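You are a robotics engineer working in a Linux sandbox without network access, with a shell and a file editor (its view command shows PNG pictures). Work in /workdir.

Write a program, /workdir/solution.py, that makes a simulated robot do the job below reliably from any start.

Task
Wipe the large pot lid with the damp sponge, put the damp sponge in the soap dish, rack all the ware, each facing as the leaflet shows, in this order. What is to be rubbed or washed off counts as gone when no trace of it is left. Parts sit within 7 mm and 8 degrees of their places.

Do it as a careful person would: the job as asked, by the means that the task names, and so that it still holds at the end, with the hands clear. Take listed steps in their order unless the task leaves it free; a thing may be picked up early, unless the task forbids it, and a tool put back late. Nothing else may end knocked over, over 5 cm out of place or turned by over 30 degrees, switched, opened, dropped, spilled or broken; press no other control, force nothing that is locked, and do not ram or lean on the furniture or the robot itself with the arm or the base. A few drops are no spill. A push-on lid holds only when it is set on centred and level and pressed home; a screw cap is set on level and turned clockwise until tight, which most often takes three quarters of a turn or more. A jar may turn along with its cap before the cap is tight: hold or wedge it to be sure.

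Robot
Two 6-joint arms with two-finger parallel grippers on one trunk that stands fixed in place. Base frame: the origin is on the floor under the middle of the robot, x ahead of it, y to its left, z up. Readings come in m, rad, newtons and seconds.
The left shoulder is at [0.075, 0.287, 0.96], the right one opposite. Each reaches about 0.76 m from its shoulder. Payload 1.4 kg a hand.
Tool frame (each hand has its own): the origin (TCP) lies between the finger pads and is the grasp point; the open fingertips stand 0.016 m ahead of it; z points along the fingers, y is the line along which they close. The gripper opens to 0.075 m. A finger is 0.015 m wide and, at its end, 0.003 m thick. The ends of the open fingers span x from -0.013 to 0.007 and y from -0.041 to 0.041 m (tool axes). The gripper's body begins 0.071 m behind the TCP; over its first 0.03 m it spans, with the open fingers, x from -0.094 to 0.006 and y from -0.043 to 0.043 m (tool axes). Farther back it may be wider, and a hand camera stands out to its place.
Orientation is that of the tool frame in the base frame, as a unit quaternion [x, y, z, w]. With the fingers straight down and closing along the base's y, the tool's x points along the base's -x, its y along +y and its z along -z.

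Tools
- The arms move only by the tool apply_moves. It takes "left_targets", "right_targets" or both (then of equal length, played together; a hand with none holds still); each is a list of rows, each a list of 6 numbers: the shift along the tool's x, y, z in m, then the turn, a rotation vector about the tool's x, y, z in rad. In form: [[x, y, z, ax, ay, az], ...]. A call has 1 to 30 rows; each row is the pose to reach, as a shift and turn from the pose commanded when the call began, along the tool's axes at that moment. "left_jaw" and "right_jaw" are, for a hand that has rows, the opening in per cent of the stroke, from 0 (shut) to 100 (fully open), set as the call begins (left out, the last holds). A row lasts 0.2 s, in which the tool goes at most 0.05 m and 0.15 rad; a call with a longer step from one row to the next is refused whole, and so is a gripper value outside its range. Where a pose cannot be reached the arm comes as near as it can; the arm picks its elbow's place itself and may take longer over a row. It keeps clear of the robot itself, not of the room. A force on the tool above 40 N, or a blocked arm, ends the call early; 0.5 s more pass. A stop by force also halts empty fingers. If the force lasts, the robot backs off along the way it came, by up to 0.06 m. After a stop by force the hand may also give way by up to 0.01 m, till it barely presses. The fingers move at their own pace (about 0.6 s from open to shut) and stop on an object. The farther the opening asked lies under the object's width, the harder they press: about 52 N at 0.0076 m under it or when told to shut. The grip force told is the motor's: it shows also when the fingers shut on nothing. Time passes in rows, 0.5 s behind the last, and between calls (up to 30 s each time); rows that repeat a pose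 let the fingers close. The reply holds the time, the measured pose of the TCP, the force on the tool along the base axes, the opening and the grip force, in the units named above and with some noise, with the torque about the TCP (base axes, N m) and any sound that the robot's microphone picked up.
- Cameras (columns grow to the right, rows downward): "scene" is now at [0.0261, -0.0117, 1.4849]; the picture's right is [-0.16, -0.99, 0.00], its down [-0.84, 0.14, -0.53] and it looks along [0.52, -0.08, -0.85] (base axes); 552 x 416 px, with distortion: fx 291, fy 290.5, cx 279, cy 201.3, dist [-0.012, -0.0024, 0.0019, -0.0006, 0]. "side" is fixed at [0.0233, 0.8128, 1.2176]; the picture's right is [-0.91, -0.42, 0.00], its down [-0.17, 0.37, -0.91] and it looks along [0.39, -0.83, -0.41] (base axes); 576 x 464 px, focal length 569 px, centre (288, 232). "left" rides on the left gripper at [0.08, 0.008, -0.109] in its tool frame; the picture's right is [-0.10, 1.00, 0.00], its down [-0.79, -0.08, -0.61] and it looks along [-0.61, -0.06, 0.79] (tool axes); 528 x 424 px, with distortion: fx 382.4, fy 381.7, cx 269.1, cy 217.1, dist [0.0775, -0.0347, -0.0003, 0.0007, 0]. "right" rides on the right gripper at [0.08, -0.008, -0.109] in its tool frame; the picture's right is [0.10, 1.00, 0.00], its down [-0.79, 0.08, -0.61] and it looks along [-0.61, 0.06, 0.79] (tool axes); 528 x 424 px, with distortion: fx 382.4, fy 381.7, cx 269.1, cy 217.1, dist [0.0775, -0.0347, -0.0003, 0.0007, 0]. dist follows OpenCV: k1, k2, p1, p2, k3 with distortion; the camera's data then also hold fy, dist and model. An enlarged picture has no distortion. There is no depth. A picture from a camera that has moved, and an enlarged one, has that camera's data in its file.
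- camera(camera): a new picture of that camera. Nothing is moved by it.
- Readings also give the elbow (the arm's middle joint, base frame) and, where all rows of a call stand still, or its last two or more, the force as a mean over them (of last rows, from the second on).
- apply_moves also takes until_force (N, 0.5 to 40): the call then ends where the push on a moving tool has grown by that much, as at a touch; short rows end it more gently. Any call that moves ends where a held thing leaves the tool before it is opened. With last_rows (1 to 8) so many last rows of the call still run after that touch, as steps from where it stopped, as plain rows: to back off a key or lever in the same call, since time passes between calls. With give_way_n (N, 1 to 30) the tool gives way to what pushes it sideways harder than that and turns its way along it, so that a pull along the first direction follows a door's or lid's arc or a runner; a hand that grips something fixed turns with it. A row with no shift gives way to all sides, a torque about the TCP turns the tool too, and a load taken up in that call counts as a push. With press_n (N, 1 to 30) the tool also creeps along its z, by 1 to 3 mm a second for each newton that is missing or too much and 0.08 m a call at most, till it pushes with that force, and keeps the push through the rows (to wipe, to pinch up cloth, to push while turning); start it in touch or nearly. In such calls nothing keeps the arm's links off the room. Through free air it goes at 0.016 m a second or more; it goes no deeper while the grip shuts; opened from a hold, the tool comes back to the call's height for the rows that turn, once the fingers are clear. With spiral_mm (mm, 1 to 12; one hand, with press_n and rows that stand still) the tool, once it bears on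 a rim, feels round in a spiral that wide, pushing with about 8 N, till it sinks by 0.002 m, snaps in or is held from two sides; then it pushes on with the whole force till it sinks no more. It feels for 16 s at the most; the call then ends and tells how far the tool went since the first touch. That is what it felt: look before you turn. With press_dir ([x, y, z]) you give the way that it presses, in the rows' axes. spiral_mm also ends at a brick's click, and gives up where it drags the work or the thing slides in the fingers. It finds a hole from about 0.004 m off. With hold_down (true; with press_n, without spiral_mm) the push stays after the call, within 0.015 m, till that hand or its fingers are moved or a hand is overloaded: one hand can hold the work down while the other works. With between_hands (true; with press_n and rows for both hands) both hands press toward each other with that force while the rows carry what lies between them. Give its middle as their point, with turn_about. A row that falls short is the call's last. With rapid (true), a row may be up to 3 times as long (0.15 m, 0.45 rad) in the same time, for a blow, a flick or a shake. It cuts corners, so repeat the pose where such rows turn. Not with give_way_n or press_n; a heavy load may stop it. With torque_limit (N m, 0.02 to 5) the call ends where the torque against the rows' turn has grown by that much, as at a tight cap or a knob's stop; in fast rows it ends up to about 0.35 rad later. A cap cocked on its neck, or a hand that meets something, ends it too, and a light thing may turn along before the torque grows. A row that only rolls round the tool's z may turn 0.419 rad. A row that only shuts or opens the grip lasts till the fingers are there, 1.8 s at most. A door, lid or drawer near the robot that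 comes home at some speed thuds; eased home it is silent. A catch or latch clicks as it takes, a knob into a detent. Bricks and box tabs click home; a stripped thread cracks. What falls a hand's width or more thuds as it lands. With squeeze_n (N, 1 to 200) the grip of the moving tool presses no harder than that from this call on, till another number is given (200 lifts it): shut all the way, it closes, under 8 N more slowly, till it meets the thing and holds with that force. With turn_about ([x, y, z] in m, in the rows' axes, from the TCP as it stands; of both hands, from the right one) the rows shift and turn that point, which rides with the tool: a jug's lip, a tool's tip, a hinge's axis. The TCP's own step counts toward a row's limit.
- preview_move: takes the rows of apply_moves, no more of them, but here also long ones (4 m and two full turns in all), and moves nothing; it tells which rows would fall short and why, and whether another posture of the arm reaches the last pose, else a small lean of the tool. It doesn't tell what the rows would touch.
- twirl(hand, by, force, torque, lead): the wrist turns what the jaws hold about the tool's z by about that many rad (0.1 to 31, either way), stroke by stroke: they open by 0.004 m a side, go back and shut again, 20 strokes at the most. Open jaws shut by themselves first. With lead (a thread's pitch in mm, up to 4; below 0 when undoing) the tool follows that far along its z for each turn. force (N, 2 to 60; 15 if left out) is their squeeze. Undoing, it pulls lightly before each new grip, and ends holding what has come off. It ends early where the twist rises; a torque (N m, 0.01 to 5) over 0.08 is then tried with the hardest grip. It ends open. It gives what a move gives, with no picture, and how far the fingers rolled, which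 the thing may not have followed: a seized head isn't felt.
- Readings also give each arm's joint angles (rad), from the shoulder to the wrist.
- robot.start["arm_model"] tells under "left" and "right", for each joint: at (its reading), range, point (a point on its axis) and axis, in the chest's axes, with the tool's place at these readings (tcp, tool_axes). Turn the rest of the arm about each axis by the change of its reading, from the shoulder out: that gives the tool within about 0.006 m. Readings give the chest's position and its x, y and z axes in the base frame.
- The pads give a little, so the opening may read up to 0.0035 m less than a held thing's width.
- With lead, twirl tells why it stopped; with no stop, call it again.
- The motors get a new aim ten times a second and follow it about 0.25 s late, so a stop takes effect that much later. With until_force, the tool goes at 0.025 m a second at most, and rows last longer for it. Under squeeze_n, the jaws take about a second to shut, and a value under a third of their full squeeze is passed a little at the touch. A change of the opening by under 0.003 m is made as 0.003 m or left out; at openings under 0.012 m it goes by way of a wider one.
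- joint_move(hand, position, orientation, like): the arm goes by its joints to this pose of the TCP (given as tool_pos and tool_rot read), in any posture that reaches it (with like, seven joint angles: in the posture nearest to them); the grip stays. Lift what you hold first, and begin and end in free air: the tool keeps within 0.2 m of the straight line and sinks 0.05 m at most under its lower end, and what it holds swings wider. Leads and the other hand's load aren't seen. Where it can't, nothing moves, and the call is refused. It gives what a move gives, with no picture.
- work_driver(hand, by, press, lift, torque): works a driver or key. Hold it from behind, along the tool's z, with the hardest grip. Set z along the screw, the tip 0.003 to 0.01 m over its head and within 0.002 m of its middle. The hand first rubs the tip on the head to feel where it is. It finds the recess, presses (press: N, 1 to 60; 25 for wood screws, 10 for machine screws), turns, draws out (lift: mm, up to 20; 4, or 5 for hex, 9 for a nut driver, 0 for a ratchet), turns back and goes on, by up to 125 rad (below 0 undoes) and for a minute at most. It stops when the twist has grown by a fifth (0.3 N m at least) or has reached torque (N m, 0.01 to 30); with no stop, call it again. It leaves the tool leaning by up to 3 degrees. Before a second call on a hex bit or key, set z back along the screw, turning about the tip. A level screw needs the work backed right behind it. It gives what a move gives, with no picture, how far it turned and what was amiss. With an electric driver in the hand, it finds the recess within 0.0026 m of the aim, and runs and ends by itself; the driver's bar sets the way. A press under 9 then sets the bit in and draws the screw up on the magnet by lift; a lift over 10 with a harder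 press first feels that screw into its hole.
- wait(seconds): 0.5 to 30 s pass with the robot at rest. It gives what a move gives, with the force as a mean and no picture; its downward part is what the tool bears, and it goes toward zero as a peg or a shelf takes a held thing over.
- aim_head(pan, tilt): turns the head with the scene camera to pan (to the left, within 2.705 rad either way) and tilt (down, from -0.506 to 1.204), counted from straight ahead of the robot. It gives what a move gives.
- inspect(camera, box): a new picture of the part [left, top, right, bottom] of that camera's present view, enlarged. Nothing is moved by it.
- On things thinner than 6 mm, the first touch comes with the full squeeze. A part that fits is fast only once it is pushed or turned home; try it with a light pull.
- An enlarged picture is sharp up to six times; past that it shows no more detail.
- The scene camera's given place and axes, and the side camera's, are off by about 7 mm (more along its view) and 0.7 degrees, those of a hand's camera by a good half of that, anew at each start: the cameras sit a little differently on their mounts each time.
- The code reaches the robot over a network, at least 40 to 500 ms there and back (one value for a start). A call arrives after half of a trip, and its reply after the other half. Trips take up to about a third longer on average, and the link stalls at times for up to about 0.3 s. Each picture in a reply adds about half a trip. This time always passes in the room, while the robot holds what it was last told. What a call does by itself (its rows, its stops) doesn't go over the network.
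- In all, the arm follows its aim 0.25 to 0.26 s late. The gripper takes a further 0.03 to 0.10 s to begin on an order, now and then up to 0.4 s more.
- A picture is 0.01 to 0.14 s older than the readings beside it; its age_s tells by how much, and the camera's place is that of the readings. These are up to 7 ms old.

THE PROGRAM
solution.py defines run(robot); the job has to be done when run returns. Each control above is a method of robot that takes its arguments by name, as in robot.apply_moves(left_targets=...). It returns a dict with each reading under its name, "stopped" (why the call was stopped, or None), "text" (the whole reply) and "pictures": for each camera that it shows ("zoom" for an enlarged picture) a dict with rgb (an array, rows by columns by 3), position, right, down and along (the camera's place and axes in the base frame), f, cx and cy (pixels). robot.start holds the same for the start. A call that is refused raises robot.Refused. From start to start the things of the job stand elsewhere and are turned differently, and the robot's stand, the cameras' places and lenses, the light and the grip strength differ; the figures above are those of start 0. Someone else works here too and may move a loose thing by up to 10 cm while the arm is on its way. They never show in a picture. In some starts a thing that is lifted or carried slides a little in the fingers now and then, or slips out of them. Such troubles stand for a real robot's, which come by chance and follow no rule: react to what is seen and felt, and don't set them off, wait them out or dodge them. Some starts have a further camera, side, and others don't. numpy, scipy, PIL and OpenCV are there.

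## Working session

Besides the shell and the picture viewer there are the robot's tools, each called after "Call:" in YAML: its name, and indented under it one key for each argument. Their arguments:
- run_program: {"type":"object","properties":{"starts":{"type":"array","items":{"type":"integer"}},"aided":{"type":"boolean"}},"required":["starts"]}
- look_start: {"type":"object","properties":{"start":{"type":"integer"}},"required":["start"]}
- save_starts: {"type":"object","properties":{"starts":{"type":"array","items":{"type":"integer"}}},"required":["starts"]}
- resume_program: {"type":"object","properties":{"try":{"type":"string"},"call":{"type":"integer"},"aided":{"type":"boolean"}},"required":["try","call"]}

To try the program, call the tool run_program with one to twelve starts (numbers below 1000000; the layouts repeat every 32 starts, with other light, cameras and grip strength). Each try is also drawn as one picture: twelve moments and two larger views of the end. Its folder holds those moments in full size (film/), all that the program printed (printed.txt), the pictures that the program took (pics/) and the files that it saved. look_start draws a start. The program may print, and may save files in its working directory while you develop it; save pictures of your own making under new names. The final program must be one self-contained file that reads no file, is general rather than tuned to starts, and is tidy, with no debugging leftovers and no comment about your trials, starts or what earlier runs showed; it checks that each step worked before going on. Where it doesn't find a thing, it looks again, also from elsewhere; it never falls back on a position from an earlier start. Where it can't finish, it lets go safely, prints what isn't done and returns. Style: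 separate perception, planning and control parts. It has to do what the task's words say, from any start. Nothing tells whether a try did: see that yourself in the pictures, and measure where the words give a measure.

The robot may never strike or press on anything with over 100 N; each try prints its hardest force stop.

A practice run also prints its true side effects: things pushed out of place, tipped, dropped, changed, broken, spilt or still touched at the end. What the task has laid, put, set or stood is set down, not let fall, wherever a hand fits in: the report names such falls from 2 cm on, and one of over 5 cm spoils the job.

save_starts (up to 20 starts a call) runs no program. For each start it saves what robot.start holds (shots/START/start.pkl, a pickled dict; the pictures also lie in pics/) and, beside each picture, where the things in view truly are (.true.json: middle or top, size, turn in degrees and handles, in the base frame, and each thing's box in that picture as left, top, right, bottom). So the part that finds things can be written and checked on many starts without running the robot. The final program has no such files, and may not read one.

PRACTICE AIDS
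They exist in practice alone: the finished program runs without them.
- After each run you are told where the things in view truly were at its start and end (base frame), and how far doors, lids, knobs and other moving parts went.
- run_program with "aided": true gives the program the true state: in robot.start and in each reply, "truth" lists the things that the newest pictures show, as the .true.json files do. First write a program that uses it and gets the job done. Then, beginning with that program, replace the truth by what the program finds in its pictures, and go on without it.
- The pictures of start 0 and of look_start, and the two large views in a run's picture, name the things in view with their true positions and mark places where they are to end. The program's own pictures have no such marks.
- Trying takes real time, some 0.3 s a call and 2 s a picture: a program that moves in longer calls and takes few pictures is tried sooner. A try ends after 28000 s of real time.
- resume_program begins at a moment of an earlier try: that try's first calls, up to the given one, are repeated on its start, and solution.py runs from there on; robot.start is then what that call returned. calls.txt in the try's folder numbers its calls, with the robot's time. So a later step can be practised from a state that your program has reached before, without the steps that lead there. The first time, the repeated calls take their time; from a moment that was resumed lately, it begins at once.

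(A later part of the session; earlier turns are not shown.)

```bash
cd /workdir && ls && wc -l src/*.py dev/*.py && cat build.sh m.sh && cat src/00_geometry.py src/10_models.py
```

```text
__pycache__
build.sh
dev
m.sh
pics
runs
shots
solution.py
src
start0
   149 src/00_geometry.py
   184 src/10_models.py
   285 src/20_camera.py
    97 src/30_things.py
   128 src/40_kinematics.py
   130 src/50_planning.py
   183 src/60_grasps.py
   108 src/70_control.py
   113 src/80_job.py
    64 src/85_steps.py
    78 dev/debug.py
    44 dev/e1.py
    20 dev/e2.py
    18 dev/e3.py
     2 dev/e4.py
    26 dev/e5.py
    23 dev/e6.py
    26 dev/e7.py
    20 dev/e8.py
    42 dev/kin.py
    22 dev/mk_mos.py
    23 dev/mkposes.py
    17 dev/mkposes2.py
    20 dev/off.py
    43 dev/plan0.py
    32 dev/rackm.py
  1441 dev/sol.py
    16 dev/t1.py
    19 dev/t10.py
    27 dev/t11.py
    36 dev/t12.py
    20 dev/t13.py
    19 dev/t14.py
     9 dev/t15.py
    20 dev/t16.py
    29 dev/t17.py
    19 dev/t18.py
    17 dev/t19.py
    12 dev/t2.py
     7 dev/t20.py
     8 dev/t21.py
    31 dev/t22.py
    19 dev/t23.py
     9 dev/t24.py
    25 dev/t25.py
    13 dev/t26.py
    17 dev/t27.py
    11 dev/t28.py
    10 dev/t29.py
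    12 dev/t3.py
    12 dev/t30.py
    15 dev/t4.py
    32 dev/t5.py
    42 dev/t6.py
    58 dev/t7.py
    37 dev/t8.py
    27 dev/t9.py
    29 dev/u.py
   118 dev/vis.py
  4113 total
#!/bin/bash
# build.sh [experiment.py] : joins src/*.py (plus an experiment that overrides run) into solution.py
cd /workdir; cat src/*.py > dev/sol.py; cp dev/sol.py solution.py
if [ -n "$1" ]; then cat dev/debug.py "$1" >> solution.py; fi
python3 -m py_compile solution.py
#!/bin/bash
# m.sh rundir pattern cols [w h]
python3 - "$@" <<'P'
import sys,glob,cv2,numpy as np
d,pat,cols=sys.argv[1],sys.argv[2],int(sys.argv[3])
fs=sorted(set(f for p in pat.split(',') for f in glob.glob(f'/workdir/runs/{d}/{p}')))
ims=[cv2.imread(f) for f in fs]
W=int(sys.argv[4]) if len(sys.argv)>4 else ims[0].shape[1];H=int(W*ims[0].shape[0]/ims[0].shape[1])
ims=[cv2.resize(i,(W,H),interpolation=cv2.INTER_AREA) for i in ims]
for i,f in zip(ims,fs): cv2.putText(i,f.split('/')[-1][:-4],(4,14),0,0.5,(0,0,255),1,cv2.LINE_AA)
while len(ims)%cols: ims.append(ims[0]*0)
cv2.imwrite('/workdir/pics/m.png',np.vstack([np.hstack(ims[i:i+cols]) for i in range(0,len(ims),cols)]));print(len(fs))
P
"""Wipe the large pot lid, put the sponge in the soap dish and load the dish drainer.

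Parts: geometry, models of the things, perception, kinematics and calibration,
planning, control, and the job itself.  The world frame is the robot's base frame
as the scene camera sees it, lowered so that the table top is z = 0.
"""
from dataclasses import dataclass, replace
from functools import cached_property

import cv2
import numpy as np
from scipy.spatial.transform import Rotation

# ======================================================================================
# Geometry
# ======================================================================================

X, Y, Z = np.eye(3)
HANDS = ("left", "right")


class Trouble(Exception):
    """A step did not work out as planned."""


def pose(rotation=None, position=(0.0, 0.0, 0.0)):
    """Homogeneous transforms; both arguments may be stacks."""
    rotation = np.eye(3) if rotation is None else np.asarray(rotation, float)
    position = np.asarray(position, float)
    out = np.zeros(np.broadcast_shapes(rotation.shape[:-2], position.shape[:-1]) + (4, 4))
    out[..., :3, :3], out[..., :3, 3], out[..., 3, 3] = rotation, position, 1.0
    return out


def shift(x, y, z):
    return pose(None, np.stack(np.broadcast_arrays(x, y, z), -1))


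def matrix(rotvec):
    rotvec = np.asarray(rotvec, float)
    return Rotation.from_rotvec(rotvec.reshape(-1, 3)).as_matrix().reshape(rotvec.shape + (3,))


def rotvec(rotation):
    return Rotation.from_matrix(rotation.reshape(-1, 3, 3)).as_rotvec().reshape(rotation.shape[:-1])


def spin(axis, angle):
    return pose(matrix(np.multiply.outer(angle, axis)))


def inverse(T):
    back = np.swapaxes(T[..., :3, :3], -1, -2)
    return pose(back, -(back @ T[..., :3, 3:])[..., 0])


def carried(T, points):
    """The points (n, 3) moved by each of the transforms."""
    return np.asarray(points) @ np.swapaxes(T[..., :3, :3], -1, -2) + T[..., None, :3, 3]


def nudged(T, step):
    """T shifted by step[:3] and turned about its own origin by step[3:], in the outer axes."""
    step = np.asarray(step, float)
    return pose(matrix(step[..., 3:]) @ T[..., :3, :3], T[..., :3, 3] + step[..., :3])


def gap(A, B):
    """The step that nudges B onto A."""
    turn = rotvec(A[..., :3, :3] @ np.swapaxes(B[..., :3, :3], -1, -2))
    return np.concatenate([A[..., :3, 3] - B[..., :3, 3], turn], -1)


def between(A, B, count):
    """Poses on the straight way from A (left out) to B."""
    return nudged(A, np.multiply.outer(np.arange(1, count + 1) / count, gap(B, A)))


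def norm(v):
    return np.linalg.norm(v, axis=-1)


def heading(T):
    return np.arctan2(T[..., 1, 0], T[..., 0, 0])


def angle_between(a, b):
    return np.arccos(np.clip((a * b).sum(-1) / (norm(a) * norm(b)), -1.0, 1.0))


def degrees(first, last, step):
    return np.radians(np.arange(first, last + 1e-6, step))


def tool_pose(position, yaw=0.0, lean=0.0, roll=0.0):
    """Fingers down, then leaning by `lean` toward the heading `yaw`, rolled about themselves."""
    down = pose(np.diag([-1.0, 1.0, -1.0]))
    return pose(None, position) @ spin(Z, yaw) @ spin(-Y, lean) @ down @ spin(Z, roll)


def corners(xs, ys, zs):
    return np.array([[x, y, z] for x in xs for y in ys for z in zs], float)


def circle(radius, z=0.0, count=32, centre=(0.0, 0.0)):
    a = np.arange(count) * 2 * np.pi / count
    return np.c_[centre[0] + radius * np.cos(a), centre[1] + radius * np.sin(a), np.full(count, z)]


def rod(a, b, radius):
    a, b = np.array(a, float), np.array(b, float)
    u = np.cross(b - a, [0.3, 0.5, 0.8])
    v = np.cross(b - a, u)
    ring = circle(radius, 0.0, 12)[:, :2] @ np.array([u / norm(u), v / norm(v)])
    return np.vstack([a + ring, b + ring])


@dataclass
class Solid:
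    """A box (three half sizes) or a cylinder about z (radius, half height) at a pose."""
    at: np.ndarray
    half: tuple

    def moved(self, T):
        return Solid(T @ self.at, self.half)

    def distance(self, points):
        p = (points - self.at[:3, 3]) @ self.at[:3, :3]
        if len(self.half) == 2:
            p = np.stack([np.hypot(p[..., 0], p[..., 1]), p[..., 2]], -1)
        d = np.abs(p) - self.half
        return norm(np.maximum(d, 0.0)) + np.minimum(d.max(-1), 0.0)

    def hull(self):
        h = self.half
        if len(h) == 2:
            return carried(self.at, np.vstack([circle(h[0], -h[1], 24), circle(h[0], h[1], 24)]))
        return carried(self.at, corners((-h[0], h[0]), (-h[1], h[1]), (-h[2], h[2])))


def block(xs, ys, zs):
    spans = np.array([xs, ys, zs], float)
    return Solid(pose(None, spans.mean(1)), tuple(np.abs(spans[:, 1] - spans[:, 0]) / 2))


def drum(radius, low, high, centre=(0.0, 0.0)):
    return Solid(shift(centre[0], centre[1], (low + high) / 2), (radius, (high - low) / 2))


# ======================================================================================
# Models: the drainer, the ware and the hand (m)
# ======================================================================================

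# The drainer's frame: origin on the table under its middle, x toward the large lid's slot,
# y toward the wire slots.
TRAY_X, TRAY_Y, TRAY_FLOOR, TRAY_WALL = 0.139, 0.222, 0.0153, 0.0472
SLOT_Y, WIRE_Z, WIRE_RADIUS = 0.121, 0.0629, 0.0021
SLOTS = ((0.1251, 0.1015, 0.093), (0.0641, 0.0384, 0.078), (-0.0011, -0.0247, 0.078),
         (-0.0513, -0.0749, 0.078), (-0.1015, -0.1251, 0.078))  # rear wire, front wire, half length
PEG_YS = (-0.0209, -0.0981, -0.1753)
TALL_PEG, SHORT_PEG = (0.0, 0.022, 0.0071, 0.0653), (-0.0925, 0.0255, 0.012, 0.0374)  # x, foot, tip, top
RING_AT, RING_RADIUS, RING_TOP = (0.0922, -0.0981), 0.0336, 0.0444


def drainer_white_parts():
    """The drainer's white pieces, each as the corners of a convex body."""
    parts = []
    for k, (rear, front, half) in enumerate(SLOTS):
        for side in (-1, 1):
            bend = [(0.0, WIRE_Z), (half - 0.007, WIRE_Z), (half - 0.002, WIRE_Z - 0.002),
                    (half, WIRE_Z - 0.007), (half, TRAY_FLOOR)]
            for x in (rear, front):
                way = [(x, SLOT_Y + side * y, z) for y, z in bend]
                parts += [rod(a, b, WIRE_RADIUS) for a, b in zip(way, way[1:])]
            if k + 1 < len(SLOTS):
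                for y in (SLOT_Y + side * 0.016, SLOT_Y + side * 0.048):
                    parts.append(rod((front, y, WIRE_Z), (SLOTS[k + 1][0], y, WIRE_Z), WIRE_RADIUS))
    for x, foot, tip, top in (TALL_PEG, SHORT_PEG):
        fin = np.vstack([corners((-foot, foot), (-0.0014, 0.0014), (TRAY_FLOOR, TRAY_FLOOR + 0.0045)),
                         corners((-tip, tip), (-0.0014, 0.0014), (top,))])
        parts += [carried(shift(x, y, 0.0) @ spin(Z, a), fin) for y in PEG_YS for a in (-np.pi / 4, np.pi / 4)]
    parts.append(np.vstack([circle(RING_RADIUS, z, 32, RING_AT) for z in (TRAY_FLOOR, RING_TOP)]))
    parts += [corners((0.0, x), (y, y - np.sign(y) * 0.003), (TRAY_FLOOR, TRAY_WALL))
              for x in (-TRAY_X, TRAY_X) for y in (-TRAY_Y, TRAY_Y)]
    return parts


SKIM = 0.008  # floors count as this much lower, because fingertips are meant to come close to them
DRAINER_WHITE = drainer_white_parts()
DRAINER_DARK = [corners((x, x + 2 * TRAY_X / 3), (y, y + TRAY_Y / 2), (TRAY_FLOOR,))
                for x in np.arange(3) * 2 * TRAY_X / 3 - TRAY_X for y in np.arange(4) * TRAY_Y / 2 - TRAY_Y]
DRAINER_SOLIDS = (
    [block((-TRAY_X, TRAY_X), (-TRAY_Y, TRAY_Y), (0.0, TRAY_FLOOR - SKIM)),
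     block((-0.127, 0.127), (SLOT_Y - 0.08, SLOT_Y + 0.08), (0.0, WIRE_Z + WIRE_RADIUS)),
     block((0.099, 0.127), (SLOT_Y - 0.095, SLOT_Y + 0.095), (0.0, WIRE_Z + WIRE_RADIUS)),
     drum(RING_RADIUS, 0.0, RING_TOP, RING_AT)]
    + [block((s * TRAY_X, s * (TRAY_X - 0.003)), (-TRAY_Y, TRAY_Y), (0.0, 0.025)) for s in (-1, 1)]
    + [block((-TRAY_X, TRAY_X), (s * TRAY_Y, s * (TRAY_Y - 0.003)), (0.0, TRAY_WALL)) for s in (-1, 1)]
    + [drum((foot + 2 * tip) / 3, 0.0, top, (x, y)) for x, foot, tip, top in (TALL_PEG, SHORT_PEG) for y in PEG_YS])

KNOB_RADIUS, KNOB_LOW, KNOB_TOP = 0.015, 0.025, 0.037
PLATE_RADIUS, PLATE_HEIGHT, FLANGE_Z = 0.0703, 0.0133, 0.0127
SPONGE_SIZE, DISH_SIZE = (0.085, 0.0555, 0.028), (0.119, 0.085, 0.016)


@dataclass(eq=False)
class Kind:
    """A sort of thing; its frame is on the table under its middle, as it lies at the start.

    solids: its bulk.  parts: convex bodies that give its outline.  lines: closed edges
    that show within the outline from above.  tint: the name of its colour, at the height `height`.
    """
    name: str
    count: int
    radius: float
    height: float
    tint: str
    solids: list
    parts: list
    lines: list
    round: bool = True


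def turned(*profile):
    return np.vstack([circle(radius, z, 48) for radius, z in profile])


def oblong(x, y, z, corner):
    ring = circle(corner, z, 16)
    return ring + np.sign(circle(1.0, 0.0, 16) @ matrix(0.01 * Z).T) * [x / 2 - corner, y / 2 - corner, 0.0]


def lid_kind(name, radius):
    solids = [drum(radius, 0.0, 0.003), drum(radius - 0.015, 0.0, 0.01), drum(radius * 0.55, 0.0, 0.015),
              drum(KNOB_RADIUS, 0.0, KNOB_TOP)]
    parts = [turned((radius, 0.0012)), turned((radius - 0.008, 0.0012), (0.55 * radius, 0.011), (0.015, 0.0155)),
             turned((KNOB_RADIUS, KNOB_LOW), (KNOB_RADIUS, KNOB_TOP))]
    return Kind(name, 1, radius, KNOB_TOP, "black", solids, parts, [turned((radius - 0.008, 0.0012))])


def cup_kind(name, count, foot, top, height, tint):
    solids = [drum(foot, 0.0, height / 2), drum((foot + 2 * top) / 3, 0.0, height)]
    return Kind(name, count, max(foot, top), height, tint, solids, [turned((foot, 0.0), (top, height))], [turned((top, height))])


def box_kind(name, size, corner, tint):
    x, y, z = size
    return Kind(name, 1, np.hypot(x, y) / 2, z, tint, [block((-x / 2, x / 2), (-y / 2, y / 2), (0.0, z))],
                [np.vstack([oblong(x, y, 0.0, corner), oblong(x, y, z, corner)])], [oblong(x, y, z, corner)], False)


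LARGE_LID, SMALL_LID = lid_kind("large lid", 0.085), lid_kind("small lid", 0.07)
PLATE = Kind("plate", 3, PLATE_RADIUS, PLATE_HEIGHT, "any",
             [drum(0.055, 0.0, PLATE_HEIGHT), drum(PLATE_RADIUS, 0.01, PLATE_HEIGHT)],
             [turned((PLATE_RADIUS, 0.0127)), turned((0.05, 0.0), (0.061, 0.0127))],
             [turned((0.061, PLATE_HEIGHT)), turned((0.0495, 0.0012))])
TUMBLER = cup_kind("tumbler", 3, 0.028, 0.0243, 0.08, "steel")
BOWL = cup_kind("bowl", 3, 0.031, 0.0287, 0.0305, "steel")
CADDY = cup_kind("cutlery cup", 1, 0.0265, 0.0275, 0.09, "teal")
SPONGE, DISH = box_kind("sponge", SPONGE_SIZE, 0.009, "green"), box_kind("soap dish", DISH_SIZE, 0.001, "pink")
KINDS = (SPONGE, DISH, LARGE_LID, SMALL_LID, PLATE, TUMBLER, BOWL, CADDY)


@dataclass(eq=False)
class Seat:
    """A pose that a thing is to take; `ridge` is the height of what surrounds it or goes into it there."""
    kind: Kind
    at: np.ndarray
    ridge: float = 0.0
    any_way_round: bool = True
    cost: float = 0.0


def seats_in(drainer):
    """Where the leaflet wants the ware, in its order."""
    slots = [drainer @ shift(rear - 0.0045, SLOT_Y, 0.089 if k else 0.1035) for k, (rear, _, _) in enumerate(SLOTS)]
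    return ([Seat(kind, slot @ spin(-Y, np.pi / 2), WIRE_Z) for kind, slot in zip((LARGE_LID, SMALL_LID), slots)]
            + [Seat(PLATE, slot @ spin(Y, np.pi / 2) @ shift(0.0, 0.0, -FLANGE_Z), WIRE_Z) for slot in slots[2:]]
            + [Seat(kind, drainer @ shift(x, y, TRAY_FLOOR), top)
               for kind, (x, _, _, top) in ((TUMBLER, TALL_PEG), (BOWL, SHORT_PEG)) for y in PEG_YS]
            + [Seat(CADDY, drainer @ shift(*RING_AT, TRAY_FLOOR), RING_TOP)])


@dataclass(eq=False)
class Thing:
    """A thing and its pose in the world; `done` once it has been seen in its final place."""
    kind: Kind
    at: np.ndarray
    done: bool = False

    @property
    def solids(self):
        return [solid.moved(self.at) for solid in self.kind.solids]

    @property
    def parts(self):
        return [carried(self.at, part) for part in self.kind.parts]


STROKE, FINGER_TIP = 0.075, 0.016
FINGER_SECTIONS = ((0.016, -0.006, 0.003), (0.008, -0.012, 0.0042), (0.0, -0.018, 0.0055), (-0.016, -0.031, 0.008),
                   (-0.026, -0.05, 0.013), (-0.036, -0.068, 0.018), (-0.048, -0.095, 0.022),
                   (-0.06, -0.095, 0.024), (-0.072, -0.095, 0.024))  # z, x of the slanted edge, thickness


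def fingertip_parts(opening):
    """The last 32 mm of both fingers, as the hand's camera sees them."""
    h = opening / 2
    return [np.array([[0.0054, s * h, 0.016], [-0.0056, s * h, 0.016], [-0.0292, s * h, -0.016], [0.007, s * h, -0.016],
                      [0.0054, s * (h + 0.0029), 0.017], [0.007, s * (h + 0.0079), -0.016]]) for s in (-1, 1)]


def hand_parts(opening):
    """Convex pieces of the fingers and the palm."""
    parts = [corners((-0.096, 0.006), (-0.043, 0.043), (-0.058, -0.09))]
    for s in (-1, 1):
        slabs = [corners((x, 0.007), (s * opening / 2, s * (opening / 2 + t)), (z,)) for z, x, t in FINGER_SECTIONS]
        parts += [np.vstack(slabs[:4]), np.vstack(slabs[3:])]
    return parts


def hand_points(opening):
    """Points on the surface of the hand with its camera, in the tool frame."""
    points = [corners(np.linspace(x, 0.007, 2 + int((0.007 - x) / 0.02)), (s * opening / 2, s * (opening / 2 + t)), (z,))
              for z, x, t in FINGER_SECTIONS for s in (-1, 1)]
    points.append(corners(np.linspace(-0.096, 0.005, 5), np.linspace(-0.043, 0.043, 5), (-0.061, -0.09)))
    points += [circle(0.031, z, 8, (-0.045, 0.0)) for z in (-0.11, -0.135, -0.16, -0.18, -0.2)]
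    points.append(corners(np.linspace(0.0, 0.075, 6), (0.0,), (-0.118, -0.128)))
    points.append(corners((0.071, 0.105), (-0.021, 0.0, 0.021), (-0.121,)))
    points.append(corners((0.088,), (-0.021, 0.0, 0.021), (-0.104, -0.138)))
    return np.vstack(points + [corners((-0.096,), (-0.022, 0.022), (-0.112,))])
```

```bash
cd /workdir && cat src/40_kinematics.py src/50_planning.py
```

```text
# ======================================================================================
# Kinematics and calibration
# ======================================================================================

UPPER_ARM, FOREARM, ELBOW_BEND = 0.264, np.hypot(0.245, 0.06), np.arctan2(0.06, 0.245)
SHOULDER_OUT, WRIST_LINK, WRIST_TO_TOOL = 0.02, 0.074, np.array([0.0441, 0.0, 0.1663])
JOINTS = [0, 1, 3, 4, 5, 6]  # the readings hold one more joint, which never moves
LIMITS = np.array([[-1.9, 1.9], [-1.0, 2.05], [0.035, 2.9], [-1.535, 1.535], [0.035, 3.1], [-2.059, 2.059]])
SIDE = {"left": -1.0, "right": 1.0}
TOOL_AT_ZERO = pose(np.array([[0.0, 0.0, 1.0], [0.0, 1.0, 0.0], [-1.0, 0.0, 0.0]]))


def arm_root(hand):
    """The point of the first joint's axis at shoulder height, in the base frame."""
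    return np.array([0.06, -0.3 * SIDE[hand], 0.96])


def arm_frames(hand, q):
    """Shoulder and elbow points, and the frames of the wrist link and the tool, in the base frame."""
    side = SIDE[hand]
    plane = pose(None, arm_root(hand)) @ spin(Z, side * q[..., 0]) @ shift(SHOULDER_OUT, 0.0, 0.0)
    elbow = plane @ spin(Y, q[..., 1]) @ shift(0.0, 0.0, UPPER_ARM)
    wrist = elbow @ spin(Y, q[..., 2] - np.pi / 2) @ shift(0.245, 0.0, 0.06) @ spin(Y, q[..., 3])
    tool = (wrist @ shift(WRIST_LINK, 0.0, 0.0) @ spin(Z, side * (np.pi / 2 - q[..., 4])) @ spin(X, side * q[..., 5])
            @ TOOL_AT_ZERO @ pose(None, WRIST_TO_TOOL))
    return plane[..., :3, 3], elbow[..., :3, 3], wrist, tool


def forward(hand, q):
    return arm_frames(hand, np.asarray(q, float))[3]


def backward(hand, T):
    """Joint angles (elbow up) for tool poses in the base frame, and the reach to spare (m)."""
    side, x, z = SIDE[hand], T[..., :3, 0], T[..., :3, 2]
    wrist = T[..., :3, 3] - T[..., :3, :3] @ WRIST_TO_TOOL - arm_root(hand)
    yaw = np.arctan2(wrist[..., 1], wrist[..., 0])
    c, s = np.cos(yaw), np.sin(yaw)
    aside = np.arcsin(np.clip(z[..., 1] * c - z[..., 0] * s, -1, 1))
    pitch = np.arctan2(-z[..., 2], z[..., 0] * c + z[..., 1] * s)
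    out = np.hypot(wrist[..., 0], wrist[..., 1]) - SHOULDER_OUT - WRIST_LINK * np.cos(pitch)
    up = wrist[..., 2] + WRIST_LINK * np.sin(pitch)
    span = np.hypot(out, up)
    bend = np.arccos(np.clip((span ** 2 - UPPER_ARM ** 2 - FOREARM ** 2) / (2 * UPPER_ARM * FOREARM), -1, 1))
    shoulder = np.arctan2(out, up) - np.arctan2(FOREARM * np.sin(bend), UPPER_ARM + FOREARM * np.cos(bend))
    nod = (pitch - shoulder - bend - ELBOW_BEND + 1.5 * np.pi) % (2 * np.pi) - np.pi
    unrolled = -np.stack([np.sin(pitch) * c, np.sin(pitch) * s, np.cos(pitch)], -1)
    roll = np.arctan2((np.cross(unrolled, x) * z).sum(-1), (unrolled * x).sum(-1))
    q = np.stack([side * yaw, shoulder, bend + ELBOW_BEND, nod, np.pi / 2 - side * aside, side * roll], -1)
    return q, UPPER_ARM + FOREARM - span


def gravity_loads(q):
    """Rough torques of the arm's own weight on its joints (N m)."""
    pitch = q[..., 1] + q[..., 2] + q[..., 3] - np.pi / 2
    wrist = (0.78 + 0.54 * np.sin(q[..., 4])) * np.cos(pitch)
    elbow = wrist + 17.7 * FOREARM * np.sin(q[..., 1] + q[..., 2] - ELBOW_BEND)
    none = np.zeros_like(pitch)
    return np.stack([none, elbow + 29.4 * UPPER_ARM * np.sin(q[..., 1]), elbow, wrist,
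                     0.54 * np.cos(q[..., 4]) * np.sin(pitch), none], -1)


class Calibration:
    """Where an arm truly is for given joint readings, learnt from what its camera sights.

    Unknowns: the pose of the arm's foot, joint offsets, joint sag and the camera's mount.
    """

    SPREAD = np.r_[[0.01] * 3, [0.02] * 3, [0.03] * 6, 1e-6, 0.001, 0.002, 0.006, 0.02, 1e-6, [0.005] * 3, [0.008] * 3]
    USUAL = np.r_[np.zeros(12), 0.0, 0.0005, 0.001, 0.006, 0.02, 0.0, np.zeros(6)]
    PLAY = np.diag([0.0008] * 3 + [0.003] * 3) ** 2

    def __init__(self, hand, base, mount):
        self.hand, self.base, self.nominal_mount = hand, base, mount
        self.values = self.USUAL.copy()
        self.sightings, self.mount_fit = [], None

    def foot(self, values=None):
        """The transform from the base frame to the world, as this arm stands in it."""
        values = self.values if values is None else values
        root = pose(None, arm_root(self.hand))
        return self.base @ nudged(root, values[:6]) @ inverse(root)

    def mount(self, values=None):
        return nudged(self.nominal_mount, (self.values if values is None else values)[18:])

    def true_joints(self, q, values=None):
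        values = self.values if values is None else values
        return q + values[6:12] + values[12:18] * gravity_loads(q)

    def tool(self, q, values=None):
        """The tool's pose in the world for joint readings."""
        return self.foot(values) @ forward(self.hand, self.true_joints(np.asarray(q, float), values))

    def joints(self, T):
        """Joint readings for tool poses in the world, and the reach to spare (m)."""
        true, spare = backward(self.hand, inverse(self.foot()) @ T)
        q = 2 * true - self.true_joints(true)
        return q + true - self.true_joints(q), spare

    def add(self, q, fit, drainer):
        """Learn from the camera's pose as fitted in the drainer's frame."""
        turn = np.kron(np.eye(2), drainer[:3, :3])
        covariance = turn @ np.linalg.inv(fit.information + np.eye(6)) @ turn.T + self.PLAY
        self.sightings.append((q, drainer @ fit.at, np.linalg.cholesky(np.linalg.inv(covariance)).T))
        self.solve()

    def residuals(self, values):
        """Weighted misses: six for each sighting, then those of the mount and of the usual values."""
        out = []
        if self.sightings:
            q, seen, weights = (np.array(column) for column in zip(*self.sightings))
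            out.append((weights @ gap(self.tool(q, values) @ self.mount(values), seen)[..., None]).ravel())
        if self.mount_fit:
            covariance = np.linalg.inv(self.mount_fit.information + np.eye(6)) + np.diag([0.0003] * 3 + [0.001] * 3) ** 2
            out.append(np.linalg.cholesky(np.linalg.inv(covariance)).T @ gap(self.mount(values), self.mount_fit.at))
        return np.concatenate(out + [(values - self.USUAL) / self.SPREAD])

    def solve(self):
        """Least squares in which sightings that disagree with the rest count less."""
        count = 6 * len(self.sightings)
        for round_ in range(4):
            now = self.residuals(self.values)
            slopes = np.array([self.residuals(self.values + step) - now for step in np.diag(self.SPREAD * 1e-3)]).T * 1e3
            trust = np.ones(len(now))
            if round_:
                trust[:count] = np.repeat(1 / np.maximum(norm(now[:count].reshape(-1, 6)) / 4, 1), 6)
            self.values = self.values - np.linalg.lstsq(slopes * trust[:, None], now * trust, rcond=None)[0] * self.SPREAD
# ======================================================================================
# Planning: clearance, reach and routes
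# ======================================================================================

LINK_RADIUS, FAR = 0.036, 0.05


def clearance(points, solids):
    """The least distance of each set of points (..., n, 3) from the solids, up to FAR."""
    sets = points.reshape((-1,) + points.shape[-2:])
    low, high, least = sets.min(1), sets.max(1), np.full(len(sets), FAR + LINK_RADIUS)
    for solid in solids:
        hull = solid.hull()
        near = norm(np.maximum(np.maximum(hull.min(0) - high, low - hull.max(0)), 0.0)) < least
        if near.any():
            least[near] = np.minimum(least[near], solid.distance(sets[near]).min(1))
    return least.reshape(points.shape[:-2])


def off_segment(points, a, b):
    """The least distance of each set of points from its segment."""
    a, along = a[..., None, :], (b - a)[..., None, :]
    share = np.clip(((points - a) * along).sum(-1) / (along ** 2).sum(-1), 0.0, 1.0)
    return norm(points - a - share[..., None] * along).min(-1)


def link(a, b):
    axis = np.cross(Z, b - a)
    return Solid(pose(matrix(axis / max(norm(axis), 1e-9) * angle_between(Z, b - a)), (a + b) / 2),
                 (LINK_RADIUS, norm(b - a) / 2 + LINK_RADIUS))


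def robot_solids(base):
    """The robot's deck, the feet of its arms and its mast."""
    solids = [block((-0.4, 0.16), (-0.46, 0.46), (0.0, 0.865)), drum(0.05, 0.8, 1.6)]
    return [s.moved(base) for s in solids + [drum(0.055, 0.8, 1.0, arm_root(hand)[:2]) for hand in HANDS]]


def arm_solids(calibration, q, opening):
    shoulder, elbow, wrist, tool = arm_frames(calibration.hand, calibration.true_joints(q))
    solids = [link(shoulder, elbow), link(elbow, wrist[:3, 3]), link(wrist[:3, 3], tool[:3, 3] - tool[:3, :3] @ WRIST_TO_TOOL)]
    hand = [block((-0.096, 0.006), (-0.043, 0.043), (-0.09, -0.058)), block((-0.096, -0.013), (-0.032, 0.032), (-0.2, -0.09)),
            block((-0.013, 0.105), (-0.022, 0.022), (-0.14, -0.104))]
    for (front, _, _), (back, x, thickness) in zip(FINGER_SECTIONS[::2], FINGER_SECTIONS[2::2]):
        hand.append(block((x, 0.007), (-opening / 2 - thickness, opening / 2 + thickness), (back, front)))
    return [s.moved(calibration.foot()) for s in solids + [s.moved(tool) for s in hand]]


class Planner:
    """Reach, clearance and routes for one arm among given solids."""

    def __init__(self, calibration, solids):
        self.calibration, self.solids = calibration, solids
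        self.random = np.random.default_rng(0)

    def ease(self, T):
        """How far tool poses lie within the arm's limits (rad; below zero is out of reach)."""
        q, spare = self.calibration.joints(T)
        bend = np.sign(spare) * np.sqrt(15.0 * np.abs(spare)) - 0.2
        wrist = np.pi / 2 - 0.12 - np.abs(q[..., 4] - np.pi / 2)
        return np.minimum(np.minimum(q - LIMITS[:, 0], LIMITS[:, 1] - q).min(-1) - 0.02, np.minimum(bend, wrist))

    def room_at(self, q, body):
        """The clearance of the arm and of `body` (points in the tool frame) at joint readings."""
        shoulder, elbow, wrist, tool = arm_frames(self.calibration.hand, self.calibration.true_joints(q))
        foot, wrist, points = self.calibration.foot(), wrist[..., :3, 3], carried(tool, body)
        knuckle = tool[..., :3, 3] - tool[..., :3, :3] @ WRIST_TO_TOOL
        spine = np.stack([wrist + share * (elbow - wrist) for share in (0.0, 0.15, 0.3, 0.5)]
                         + [knuckle, (wrist + knuckle) / 2], -2)
        front = points[..., body[:, 2] > -0.15, :]
        own = np.minimum(off_segment(front, shoulder, elbow) - 0.06, off_segment(front, elbow, wrist) - 0.04)
        return np.minimum.reduce([clearance(carried(foot, points), self.solids), np.where(own < 0, own, FAR),
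                                  clearance(carried(foot, spine), self.solids) - LINK_RADIUS])

    def room(self, T, body):
        return self.room_at(self.calibration.joints(T)[0], body)

    def route(self, start, goal, body):
        """Corner points in joint space of a short way that keeps its distance."""
        ends = np.array([start, goal])
        margins = np.minimum(self.room_at(ends, body), 0.03)
        tools = self.calibration.tool(ends)
        lifted = [[q for q, T in zip(self.calibration.joints(raised)[0], raised) if self.ease(T) > 0] + [end]
                  for end, tool in zip(ends, tools)
                  for raised in [np.array([shift(0.0, 0.0, up) @ tool @ shift(0.0, 0.0, -back)
                                           for up in (0.03, 0.07, 0.12) for back in (0.0, 0.05)])]]
        for count, spread in ((1, 0.0), (40, 0.25), (80, 0.45), (160, 0.7), (300, 0.9)):
            first, last = (np.array(qs)[self.random.integers(len(qs), size=count)] if spread else end[None]
                           for qs, end in zip(lifted, ends))
            middle = (first + last) / 2 + spread * self.random.normal(size=(count, 6)) * [0.5, 0.7, 0.7, 1, 1, 1]
            middle = np.clip(middle, [-1.8, -0.6, 0.5, -1.5, 0.2, -2.0], LIMITS[:, 1] - [0.1, 0.1, 0.3, 0.04, 0.17, 0.05])
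            ways = np.stack(np.broadcast_arrays(start, first, middle if spread else (first + last) / 2, last, goal), 1)
            for way in ways[np.argsort(norm(np.diff(ways, axis=1)).sum(1))]:
                qs = np.vstack([start, subdivided(self.calibration.hand, way, 0.02, 0.08)])
                moved = np.r_[0.0, np.cumsum(norm(np.diff(self.calibration.tool(qs)[:, :3, 3], axis=0)))]
                needed = np.minimum(np.minimum(margins[0] + 0.15 * moved, margins[1] + 0.15 * (moved[-1] - moved)), 0.03) - 0.004
                if all((self.room_at(qs[part], body) > needed[part]).all() for part in (np.s_[::4], np.s_[:])):
                    return way
        raise Trouble("no clear way for the arm")


def subdivided(hand, way, length, angle):
    """Joint readings along a way (its start left out) in steps of at most this length and angle."""
    out = []
    for a, b in zip(way, way[1:]):
        probe = forward(hand, np.linspace(a, b, 9))
        steps = gap(probe[1:], probe[:-1]) * 8
        count = max(norm(steps[:, :3]).max() / length, norm(steps[:, 3:]).max() / angle, np.abs(b - a).max() / angle)
        out += list(np.linspace(a, b, int(np.ceil(count)) + 1)[1:])
    return np.array(out or [way[-1]])


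def looking_pose(planner, drainer, visited):
    """A tool pose with a good view of the drainer, in a posture unlike those visited."""
    n, draw = 4000, planner.random.uniform
    tools = tool_pose(np.zeros(3), draw(-1.6, 1.6, n), draw(-0.5, 0.9, n), draw(-1.9, 1.9, n))
    cameras = tools @ planner.calibration.mount()
    sight = cameras[:, :3, 2] - 0.25 * cameras[:, :3, 1]
    aims = carried(drainer, np.c_[draw(-0.06, 0.03, n), draw(-0.06, 0.1, n), np.full(n, 0.04)])
    tools[:, :3, 3] = aims - sight * draw(0.2, 0.36, (n, 1)) - cameras[:, :3, 3]
    tools = tools[(sight[:, 2] < -0.5) & (planner.ease(tools) > 0.05)]
    tools = tools[planner.room(tools, hand_points(STROKE)) > (0.045 if len(visited) < 2 else 0.035)]
    if not len(tools):
        raise Trouble("there is no place from which to look at the drainer")
    q = planner.calibration.joints(tools)[0]
    if not visited:
        return tools[np.argmax((tools @ planner.calibration.mount())[:, 2, 3] - 0.05 * np.abs(q[:, 5]))]
    return tools[norm((q[:, None] - visited) * [3, 2, 1.5, 1, 1, 0.6]).min(1).argmax()]
```

```bash
cd /workdir && cat src/60_grasps.py
```

```text
# ======================================================================================
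# Planning: grasps and the ways into the seats
# ======================================================================================

LOOK_BACK, NEAR_BACK, LOOK_HEIGHT, LIFT = 0.11, 0.04, 0.105, 0.06


@dataclass
class Handling:
    """How a kind of thing is taken; grasps and holds are tool poses in the thing's frame."""
    grasps: np.ndarray  # as the fingers shut
    holds: np.ndarray  # once the thing hangs in them
    costs: np.ndarray
    jaw: float  # the opening on the way in
    widths: tuple  # the openings that tell that it is held
    release: float  # the opening that lets it go
    squeeze: float


def from_above(height, leans, best, *rest):
    """Grasps that pinch a thing's axis at this height, with the hand leaning by these degrees."""
    grasps = tool_pose(height * Z, 0.0, np.radians(leans)) @ shift(0.0, 0.0, -0.006)
    return Handling(grasps, grasps, np.abs(np.array(leans) - best) / 90, *rest)


def by_flange():
    """A plate is pinched by its flange from the side; as it is lifted it lines up with the fingers."""
    tips, rolls = shift(0.0, 0.0, -FINGER_TIP), np.tile([-np.pi / 2, np.pi / 2], 3)
    slopes = np.repeat(np.radians([30, 36, 42]), 2)
    return Handling(tool_pose((-0.061, 0.0, PLATE_HEIGHT), 0.0, np.pi / 2 - slopes, rolls) @ tips,
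                    tool_pose((-0.0625, 0.0, FLANGE_Z), 0.0, np.pi / 2, rolls) @ tips,
                    3 * (slopes - slopes[0]), 0.016, (0.0008, 0.009), 0.012, 50.0)


LEANS = range(-20, 61, 10)
BY_KNOB = from_above(0.031, (-39, -35, -30, -25, 0, 20, 35, 45, 52, 58), -35, 0.06, (0.024, 0.034), 0.046, 50.0)
HANDLING = {SPONGE: from_above(0.02, range(-20, 41, 10), 0, STROKE, (0.015, 0.06), 0.064, 10.0),
            LARGE_LID: BY_KNOB, SMALL_LID: BY_KNOB, PLATE: by_flange(),
            TUMBLER: from_above(0.062, LEANS, 15, STROKE, (0.043, 0.056), 0.061, 35.0),
            BOWL: from_above(0.018, LEANS, 15, STROKE, (0.052, 0.064), 0.066, 35.0),
            CADDY: from_above(0.074, LEANS, 15, STROKE, (0.047, 0.059), 0.065, 25.0)}


def spins_of(kind):
    """The turns about its own axis that leave a thing as it is."""
    return spin(Z, degrees(0, 355, 7.5 if kind.round else 180))


def ways_to_take(grasps):
    """For each grasp the tool poses from which to look, halfway, near, at the thing, and lifted."""
    back = grasps @ shift(0.0, 0.0, -LOOK_BACK)
    lowest = carried(back, hand_points(0.03))[..., 2].min(-1)
    look, near = shift(0.0, 0.0, np.maximum(LOOK_HEIGHT - lowest, 0.0)) @ back, grasps @ shift(0.0, 0.0, -NEAR_BACK)
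    return np.stack([look, (look + near) / 2, near, grasps, shift(0.0, 0.0, LIFT) @ grasps], -3)


def ways_to_stand(seat, holds):
    """Tool poses (hovering, lined up, seated, withdrawn) that stand a held thing on a seat, and their costs.

    Where the reach is short, the cutlery cup goes into its ring tipped toward the robot, and rights itself.
    """
    tips = degrees(0, 12 if seat.kind is CADDY and seat.ridge else 0, 6)
    outward = (holds[:, :3, 2] - holds[:, :3, 0]) * [1, 1, 0]
    tipped = pose(matrix(np.cross(outward / norm(outward)[:, None], Z)[:, None] * tips[:, None]),
                  np.outer(seat.kind.radius * np.sin(tips), Z))
    seated, above = seat.at @ tipped @ holds[:, None], seat.ridge - seat.at[2, 3]
    ways = [shift(0.0, 0.0, above + 0.04) @ seated, shift(0.0, 0.0, above + 0.015) @ seated, seated, seated @ shift(0.0, 0.0, -0.06)]
    return np.stack(ways, 2), 6 * tips


def ways_to_slot(seat, holds):
    """The same for a lid or plate: its rim dips between the wires, it is put upright, and it goes down.

    Where the reach is short, it leans in the slot; a plate also turns in the fingers, so the hand may lean more.
    """
    flange = seat.at @ shift(0.0, 0.0, FLANGE_Z if seat.kind is PLATE else 0.0)
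    middle, rear = flange[:3, 3], flange[:3, 2] * (1 if seat.kind is PLATE else -1)
    leans = degrees(0, 30, 5) if seat.kind is PLATE else degrees(0, 9, 3)
    play, axis = np.minimum(leans, 0.06 if seat.kind is PLATE else np.inf), np.cross(rear, Z)
    foot, pinch = pose(None, middle - seat.kind.radius * Z), shift(0.0, 0.0, 0.012)
    leaning = foot @ spin(axis, play) @ inverse(foot) @ seat.at @ holds[:, None] @ pinch
    seated = nudged(leaning, np.outer(leans - play, np.r_[0, 0, 0, axis])) @ inverse(pinch)
    rim = carried(seated @ inverse(holds[:, None]) @ inverse(seat.at) @ flange, circle(seat.kind.radius, 0.0, 96))
    tip = np.take_along_axis(rim, rim[..., 2].argmin(-1)[..., None, None], -2)[..., 0, :]
    across = (middle - tip) @ rear - 0.006
    dipped = pose(None, across[..., None] * rear + (WIRE_Z - 0.009 - tip[..., 2:]) * Z) @ seated
    ways = [shift(0.0, 0.0, 0.055) @ dipped, shift(0.0, 0.0, 0.025) @ dipped, dipped,
            shift(0.0, 0.0, WIRE_Z - 0.011 - foot[2, 3]) @ seated, seated, seated @ shift(0.0, 0.0, -0.05)]
    return np.stack(ways, 2), 2.5 * leans


def merits(planner, ways, opening):
    """How good each way is, from 0 to 3, by reach and clearance; minus infinity where it cannot be gone."""
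    ease = planner.ease(ways).min(-1)
    room = np.full(ease.shape, -1.0)
    room[ease > 0] = planner.room(ways[ease > 0], hand_points(opening)).min(-1)
    return np.where(room > 0.002, np.minimum(ease / 0.3, 1.0) + 2 * np.minimum(room / 0.018, 1.0), -np.inf)


def ways_to_seat(planner, seat, holds):
    """For each hold, the merit and the tool poses of the best way to bring the thing to its seat."""
    if seat.any_way_round:
        scores, ways = ways_to_seat(planner, replace(seat, any_way_round=False), spins_of(seat.kind) @ holds[0])
        return np.full(len(holds), scores.max()), [ways[scores.argmax()]] * len(holds)
    ways, costs = (ways_to_slot if seat.ridge == WIRE_Z else ways_to_stand)(seat, holds)
    scores = merits(planner, ways, HANDLING[seat.kind].release) - costs
    return scores.max(1), ways[np.arange(len(holds)), scores.argmax(1)]


def both(first, second):
    """The merit of two steps, mostly that of the worse."""
    return 0.6 * np.minimum(first, second) + 0.2 * (first + second)


@dataclass
class Plan:
    """A hand, its grasp on a thing, how the thing then hangs in it (both in the thing's frame), and where it goes."""
    merit: float
    hand: str
    thing: Thing
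    grasp: np.ndarray
    hold: np.ndarray
    seat: Seat = None


def best_of(plans):
    return max((plan for plan in plans if plan and plan.merit > -np.inf), key=lambda plan: plan.merit, default=None)


def plan_move(planner, thing, seats):
    """The best plan by which one hand takes a thing to one of these seats, or None."""
    handling, spins, plans = HANDLING[thing.kind], spins_of(thing.kind), []
    for grasp, hold, cost in zip(handling.grasps, handling.holds, handling.costs):
        taking = merits(planner, ways_to_take(thing.at @ spins @ grasp), handling.jaw)
        fit = np.flatnonzero(taking > -np.inf)
        for seat in seats if len(fit) else ():
            scores = both(taking[fit], ways_to_seat(planner, seat, spins[fit] @ hold)[0]) - cost - seat.cost
            turn = spins[fit[scores.argmax()]]
            plans.append(Plan(scores.max(), planner.calibration.hand, thing, turn @ grasp, turn @ hold, seat))
    return best_of(plans)


def free_spots(kind, drainer, solids):
    """Poses on the table where a thing of this kind would stand clear, and how much room each has."""
    spots = drainer[:3, 3] + corners(np.arange(kind.radius - 0.35, 0.06, 0.02), np.arange(-0.5, 0.51, 0.02), (0.0,))
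    room = clearance(spots[:, None] + circle(kind.radius, 0.006, 24), solids)
    room = np.minimum(room, clearance(spots[:, None] + circle(kind.radius / 2, 0.006, 8), solids))
    return pose(None, spots[room > 0.013]), room[room > 0.013]


# ----- wiping

WIPE_ARC, WIPE_SWING, DOME_RADIUS, DOME_TOP = np.radians(22), np.radians(36), 0.205, 0.0157
HOLDING_DOWN = BY_KNOB.grasps[1]


def sponge_on_dome(angles):
    """Poses of the sponge, in the large lid's frame, that lie on the dome with one end toward the knob."""
    return (shift(0.0, 0.0, DOME_TOP - DOME_RADIUS) @ spin(Z, angles) @ spin(Y, 0.052 / DOME_RADIUS)
            @ shift(0.012, 0.0, DOME_RADIUS) @ spin(Z, np.pi))


@dataclass
class WipePlan:
    """Where the lid is to lie, with its x toward the wiping hand, and how the other hand holds it there."""
    merit: float
    at: np.ndarray
    knob_grasp: np.ndarray


def wipe_plans(wiping, holding, hold, places):
    """The merit of wiping the lid at each of these poses, and the best grasp on its knob there."""
    strokes = sponge_on_dome(np.linspace(-WIPE_ARC, WIPE_ARC, 3)) @ hold
    strokes = np.concatenate([strokes, shift(0.0, 0.0, 0.05) @ strokes[1:2]])
    grasps = spin(Z, degrees(-20, 20, 10)) @ HOLDING_DOWN
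    swung = places[:, None, None] @ spin(Z, np.array([-WIPE_SWING, WIPE_SWING])) @ grasps[:, None]
    ways = np.concatenate([ways_to_take(places[:, None] @ grasps)[..., :-1, :, :], swung], 2)
    near = (wiping.ease(places[:, None] @ strokes).min(-1) > 0) & (holding.ease(ways).min(-1).max(-1) > 0)
    held = merits(holding, ways[near], BY_KNOB.jaw) - [0.3, 0.1, 0.0, 0.1, 0.3]
    scores = both(merits(wiping, places[near, None] @ strokes, 0.04), held.max(-1, initial=-np.inf))
    return [WipePlan(*found) for found in zip(scores, places[near], grasps[held.argmax(-1)]) if found[0] > -np.inf]
```

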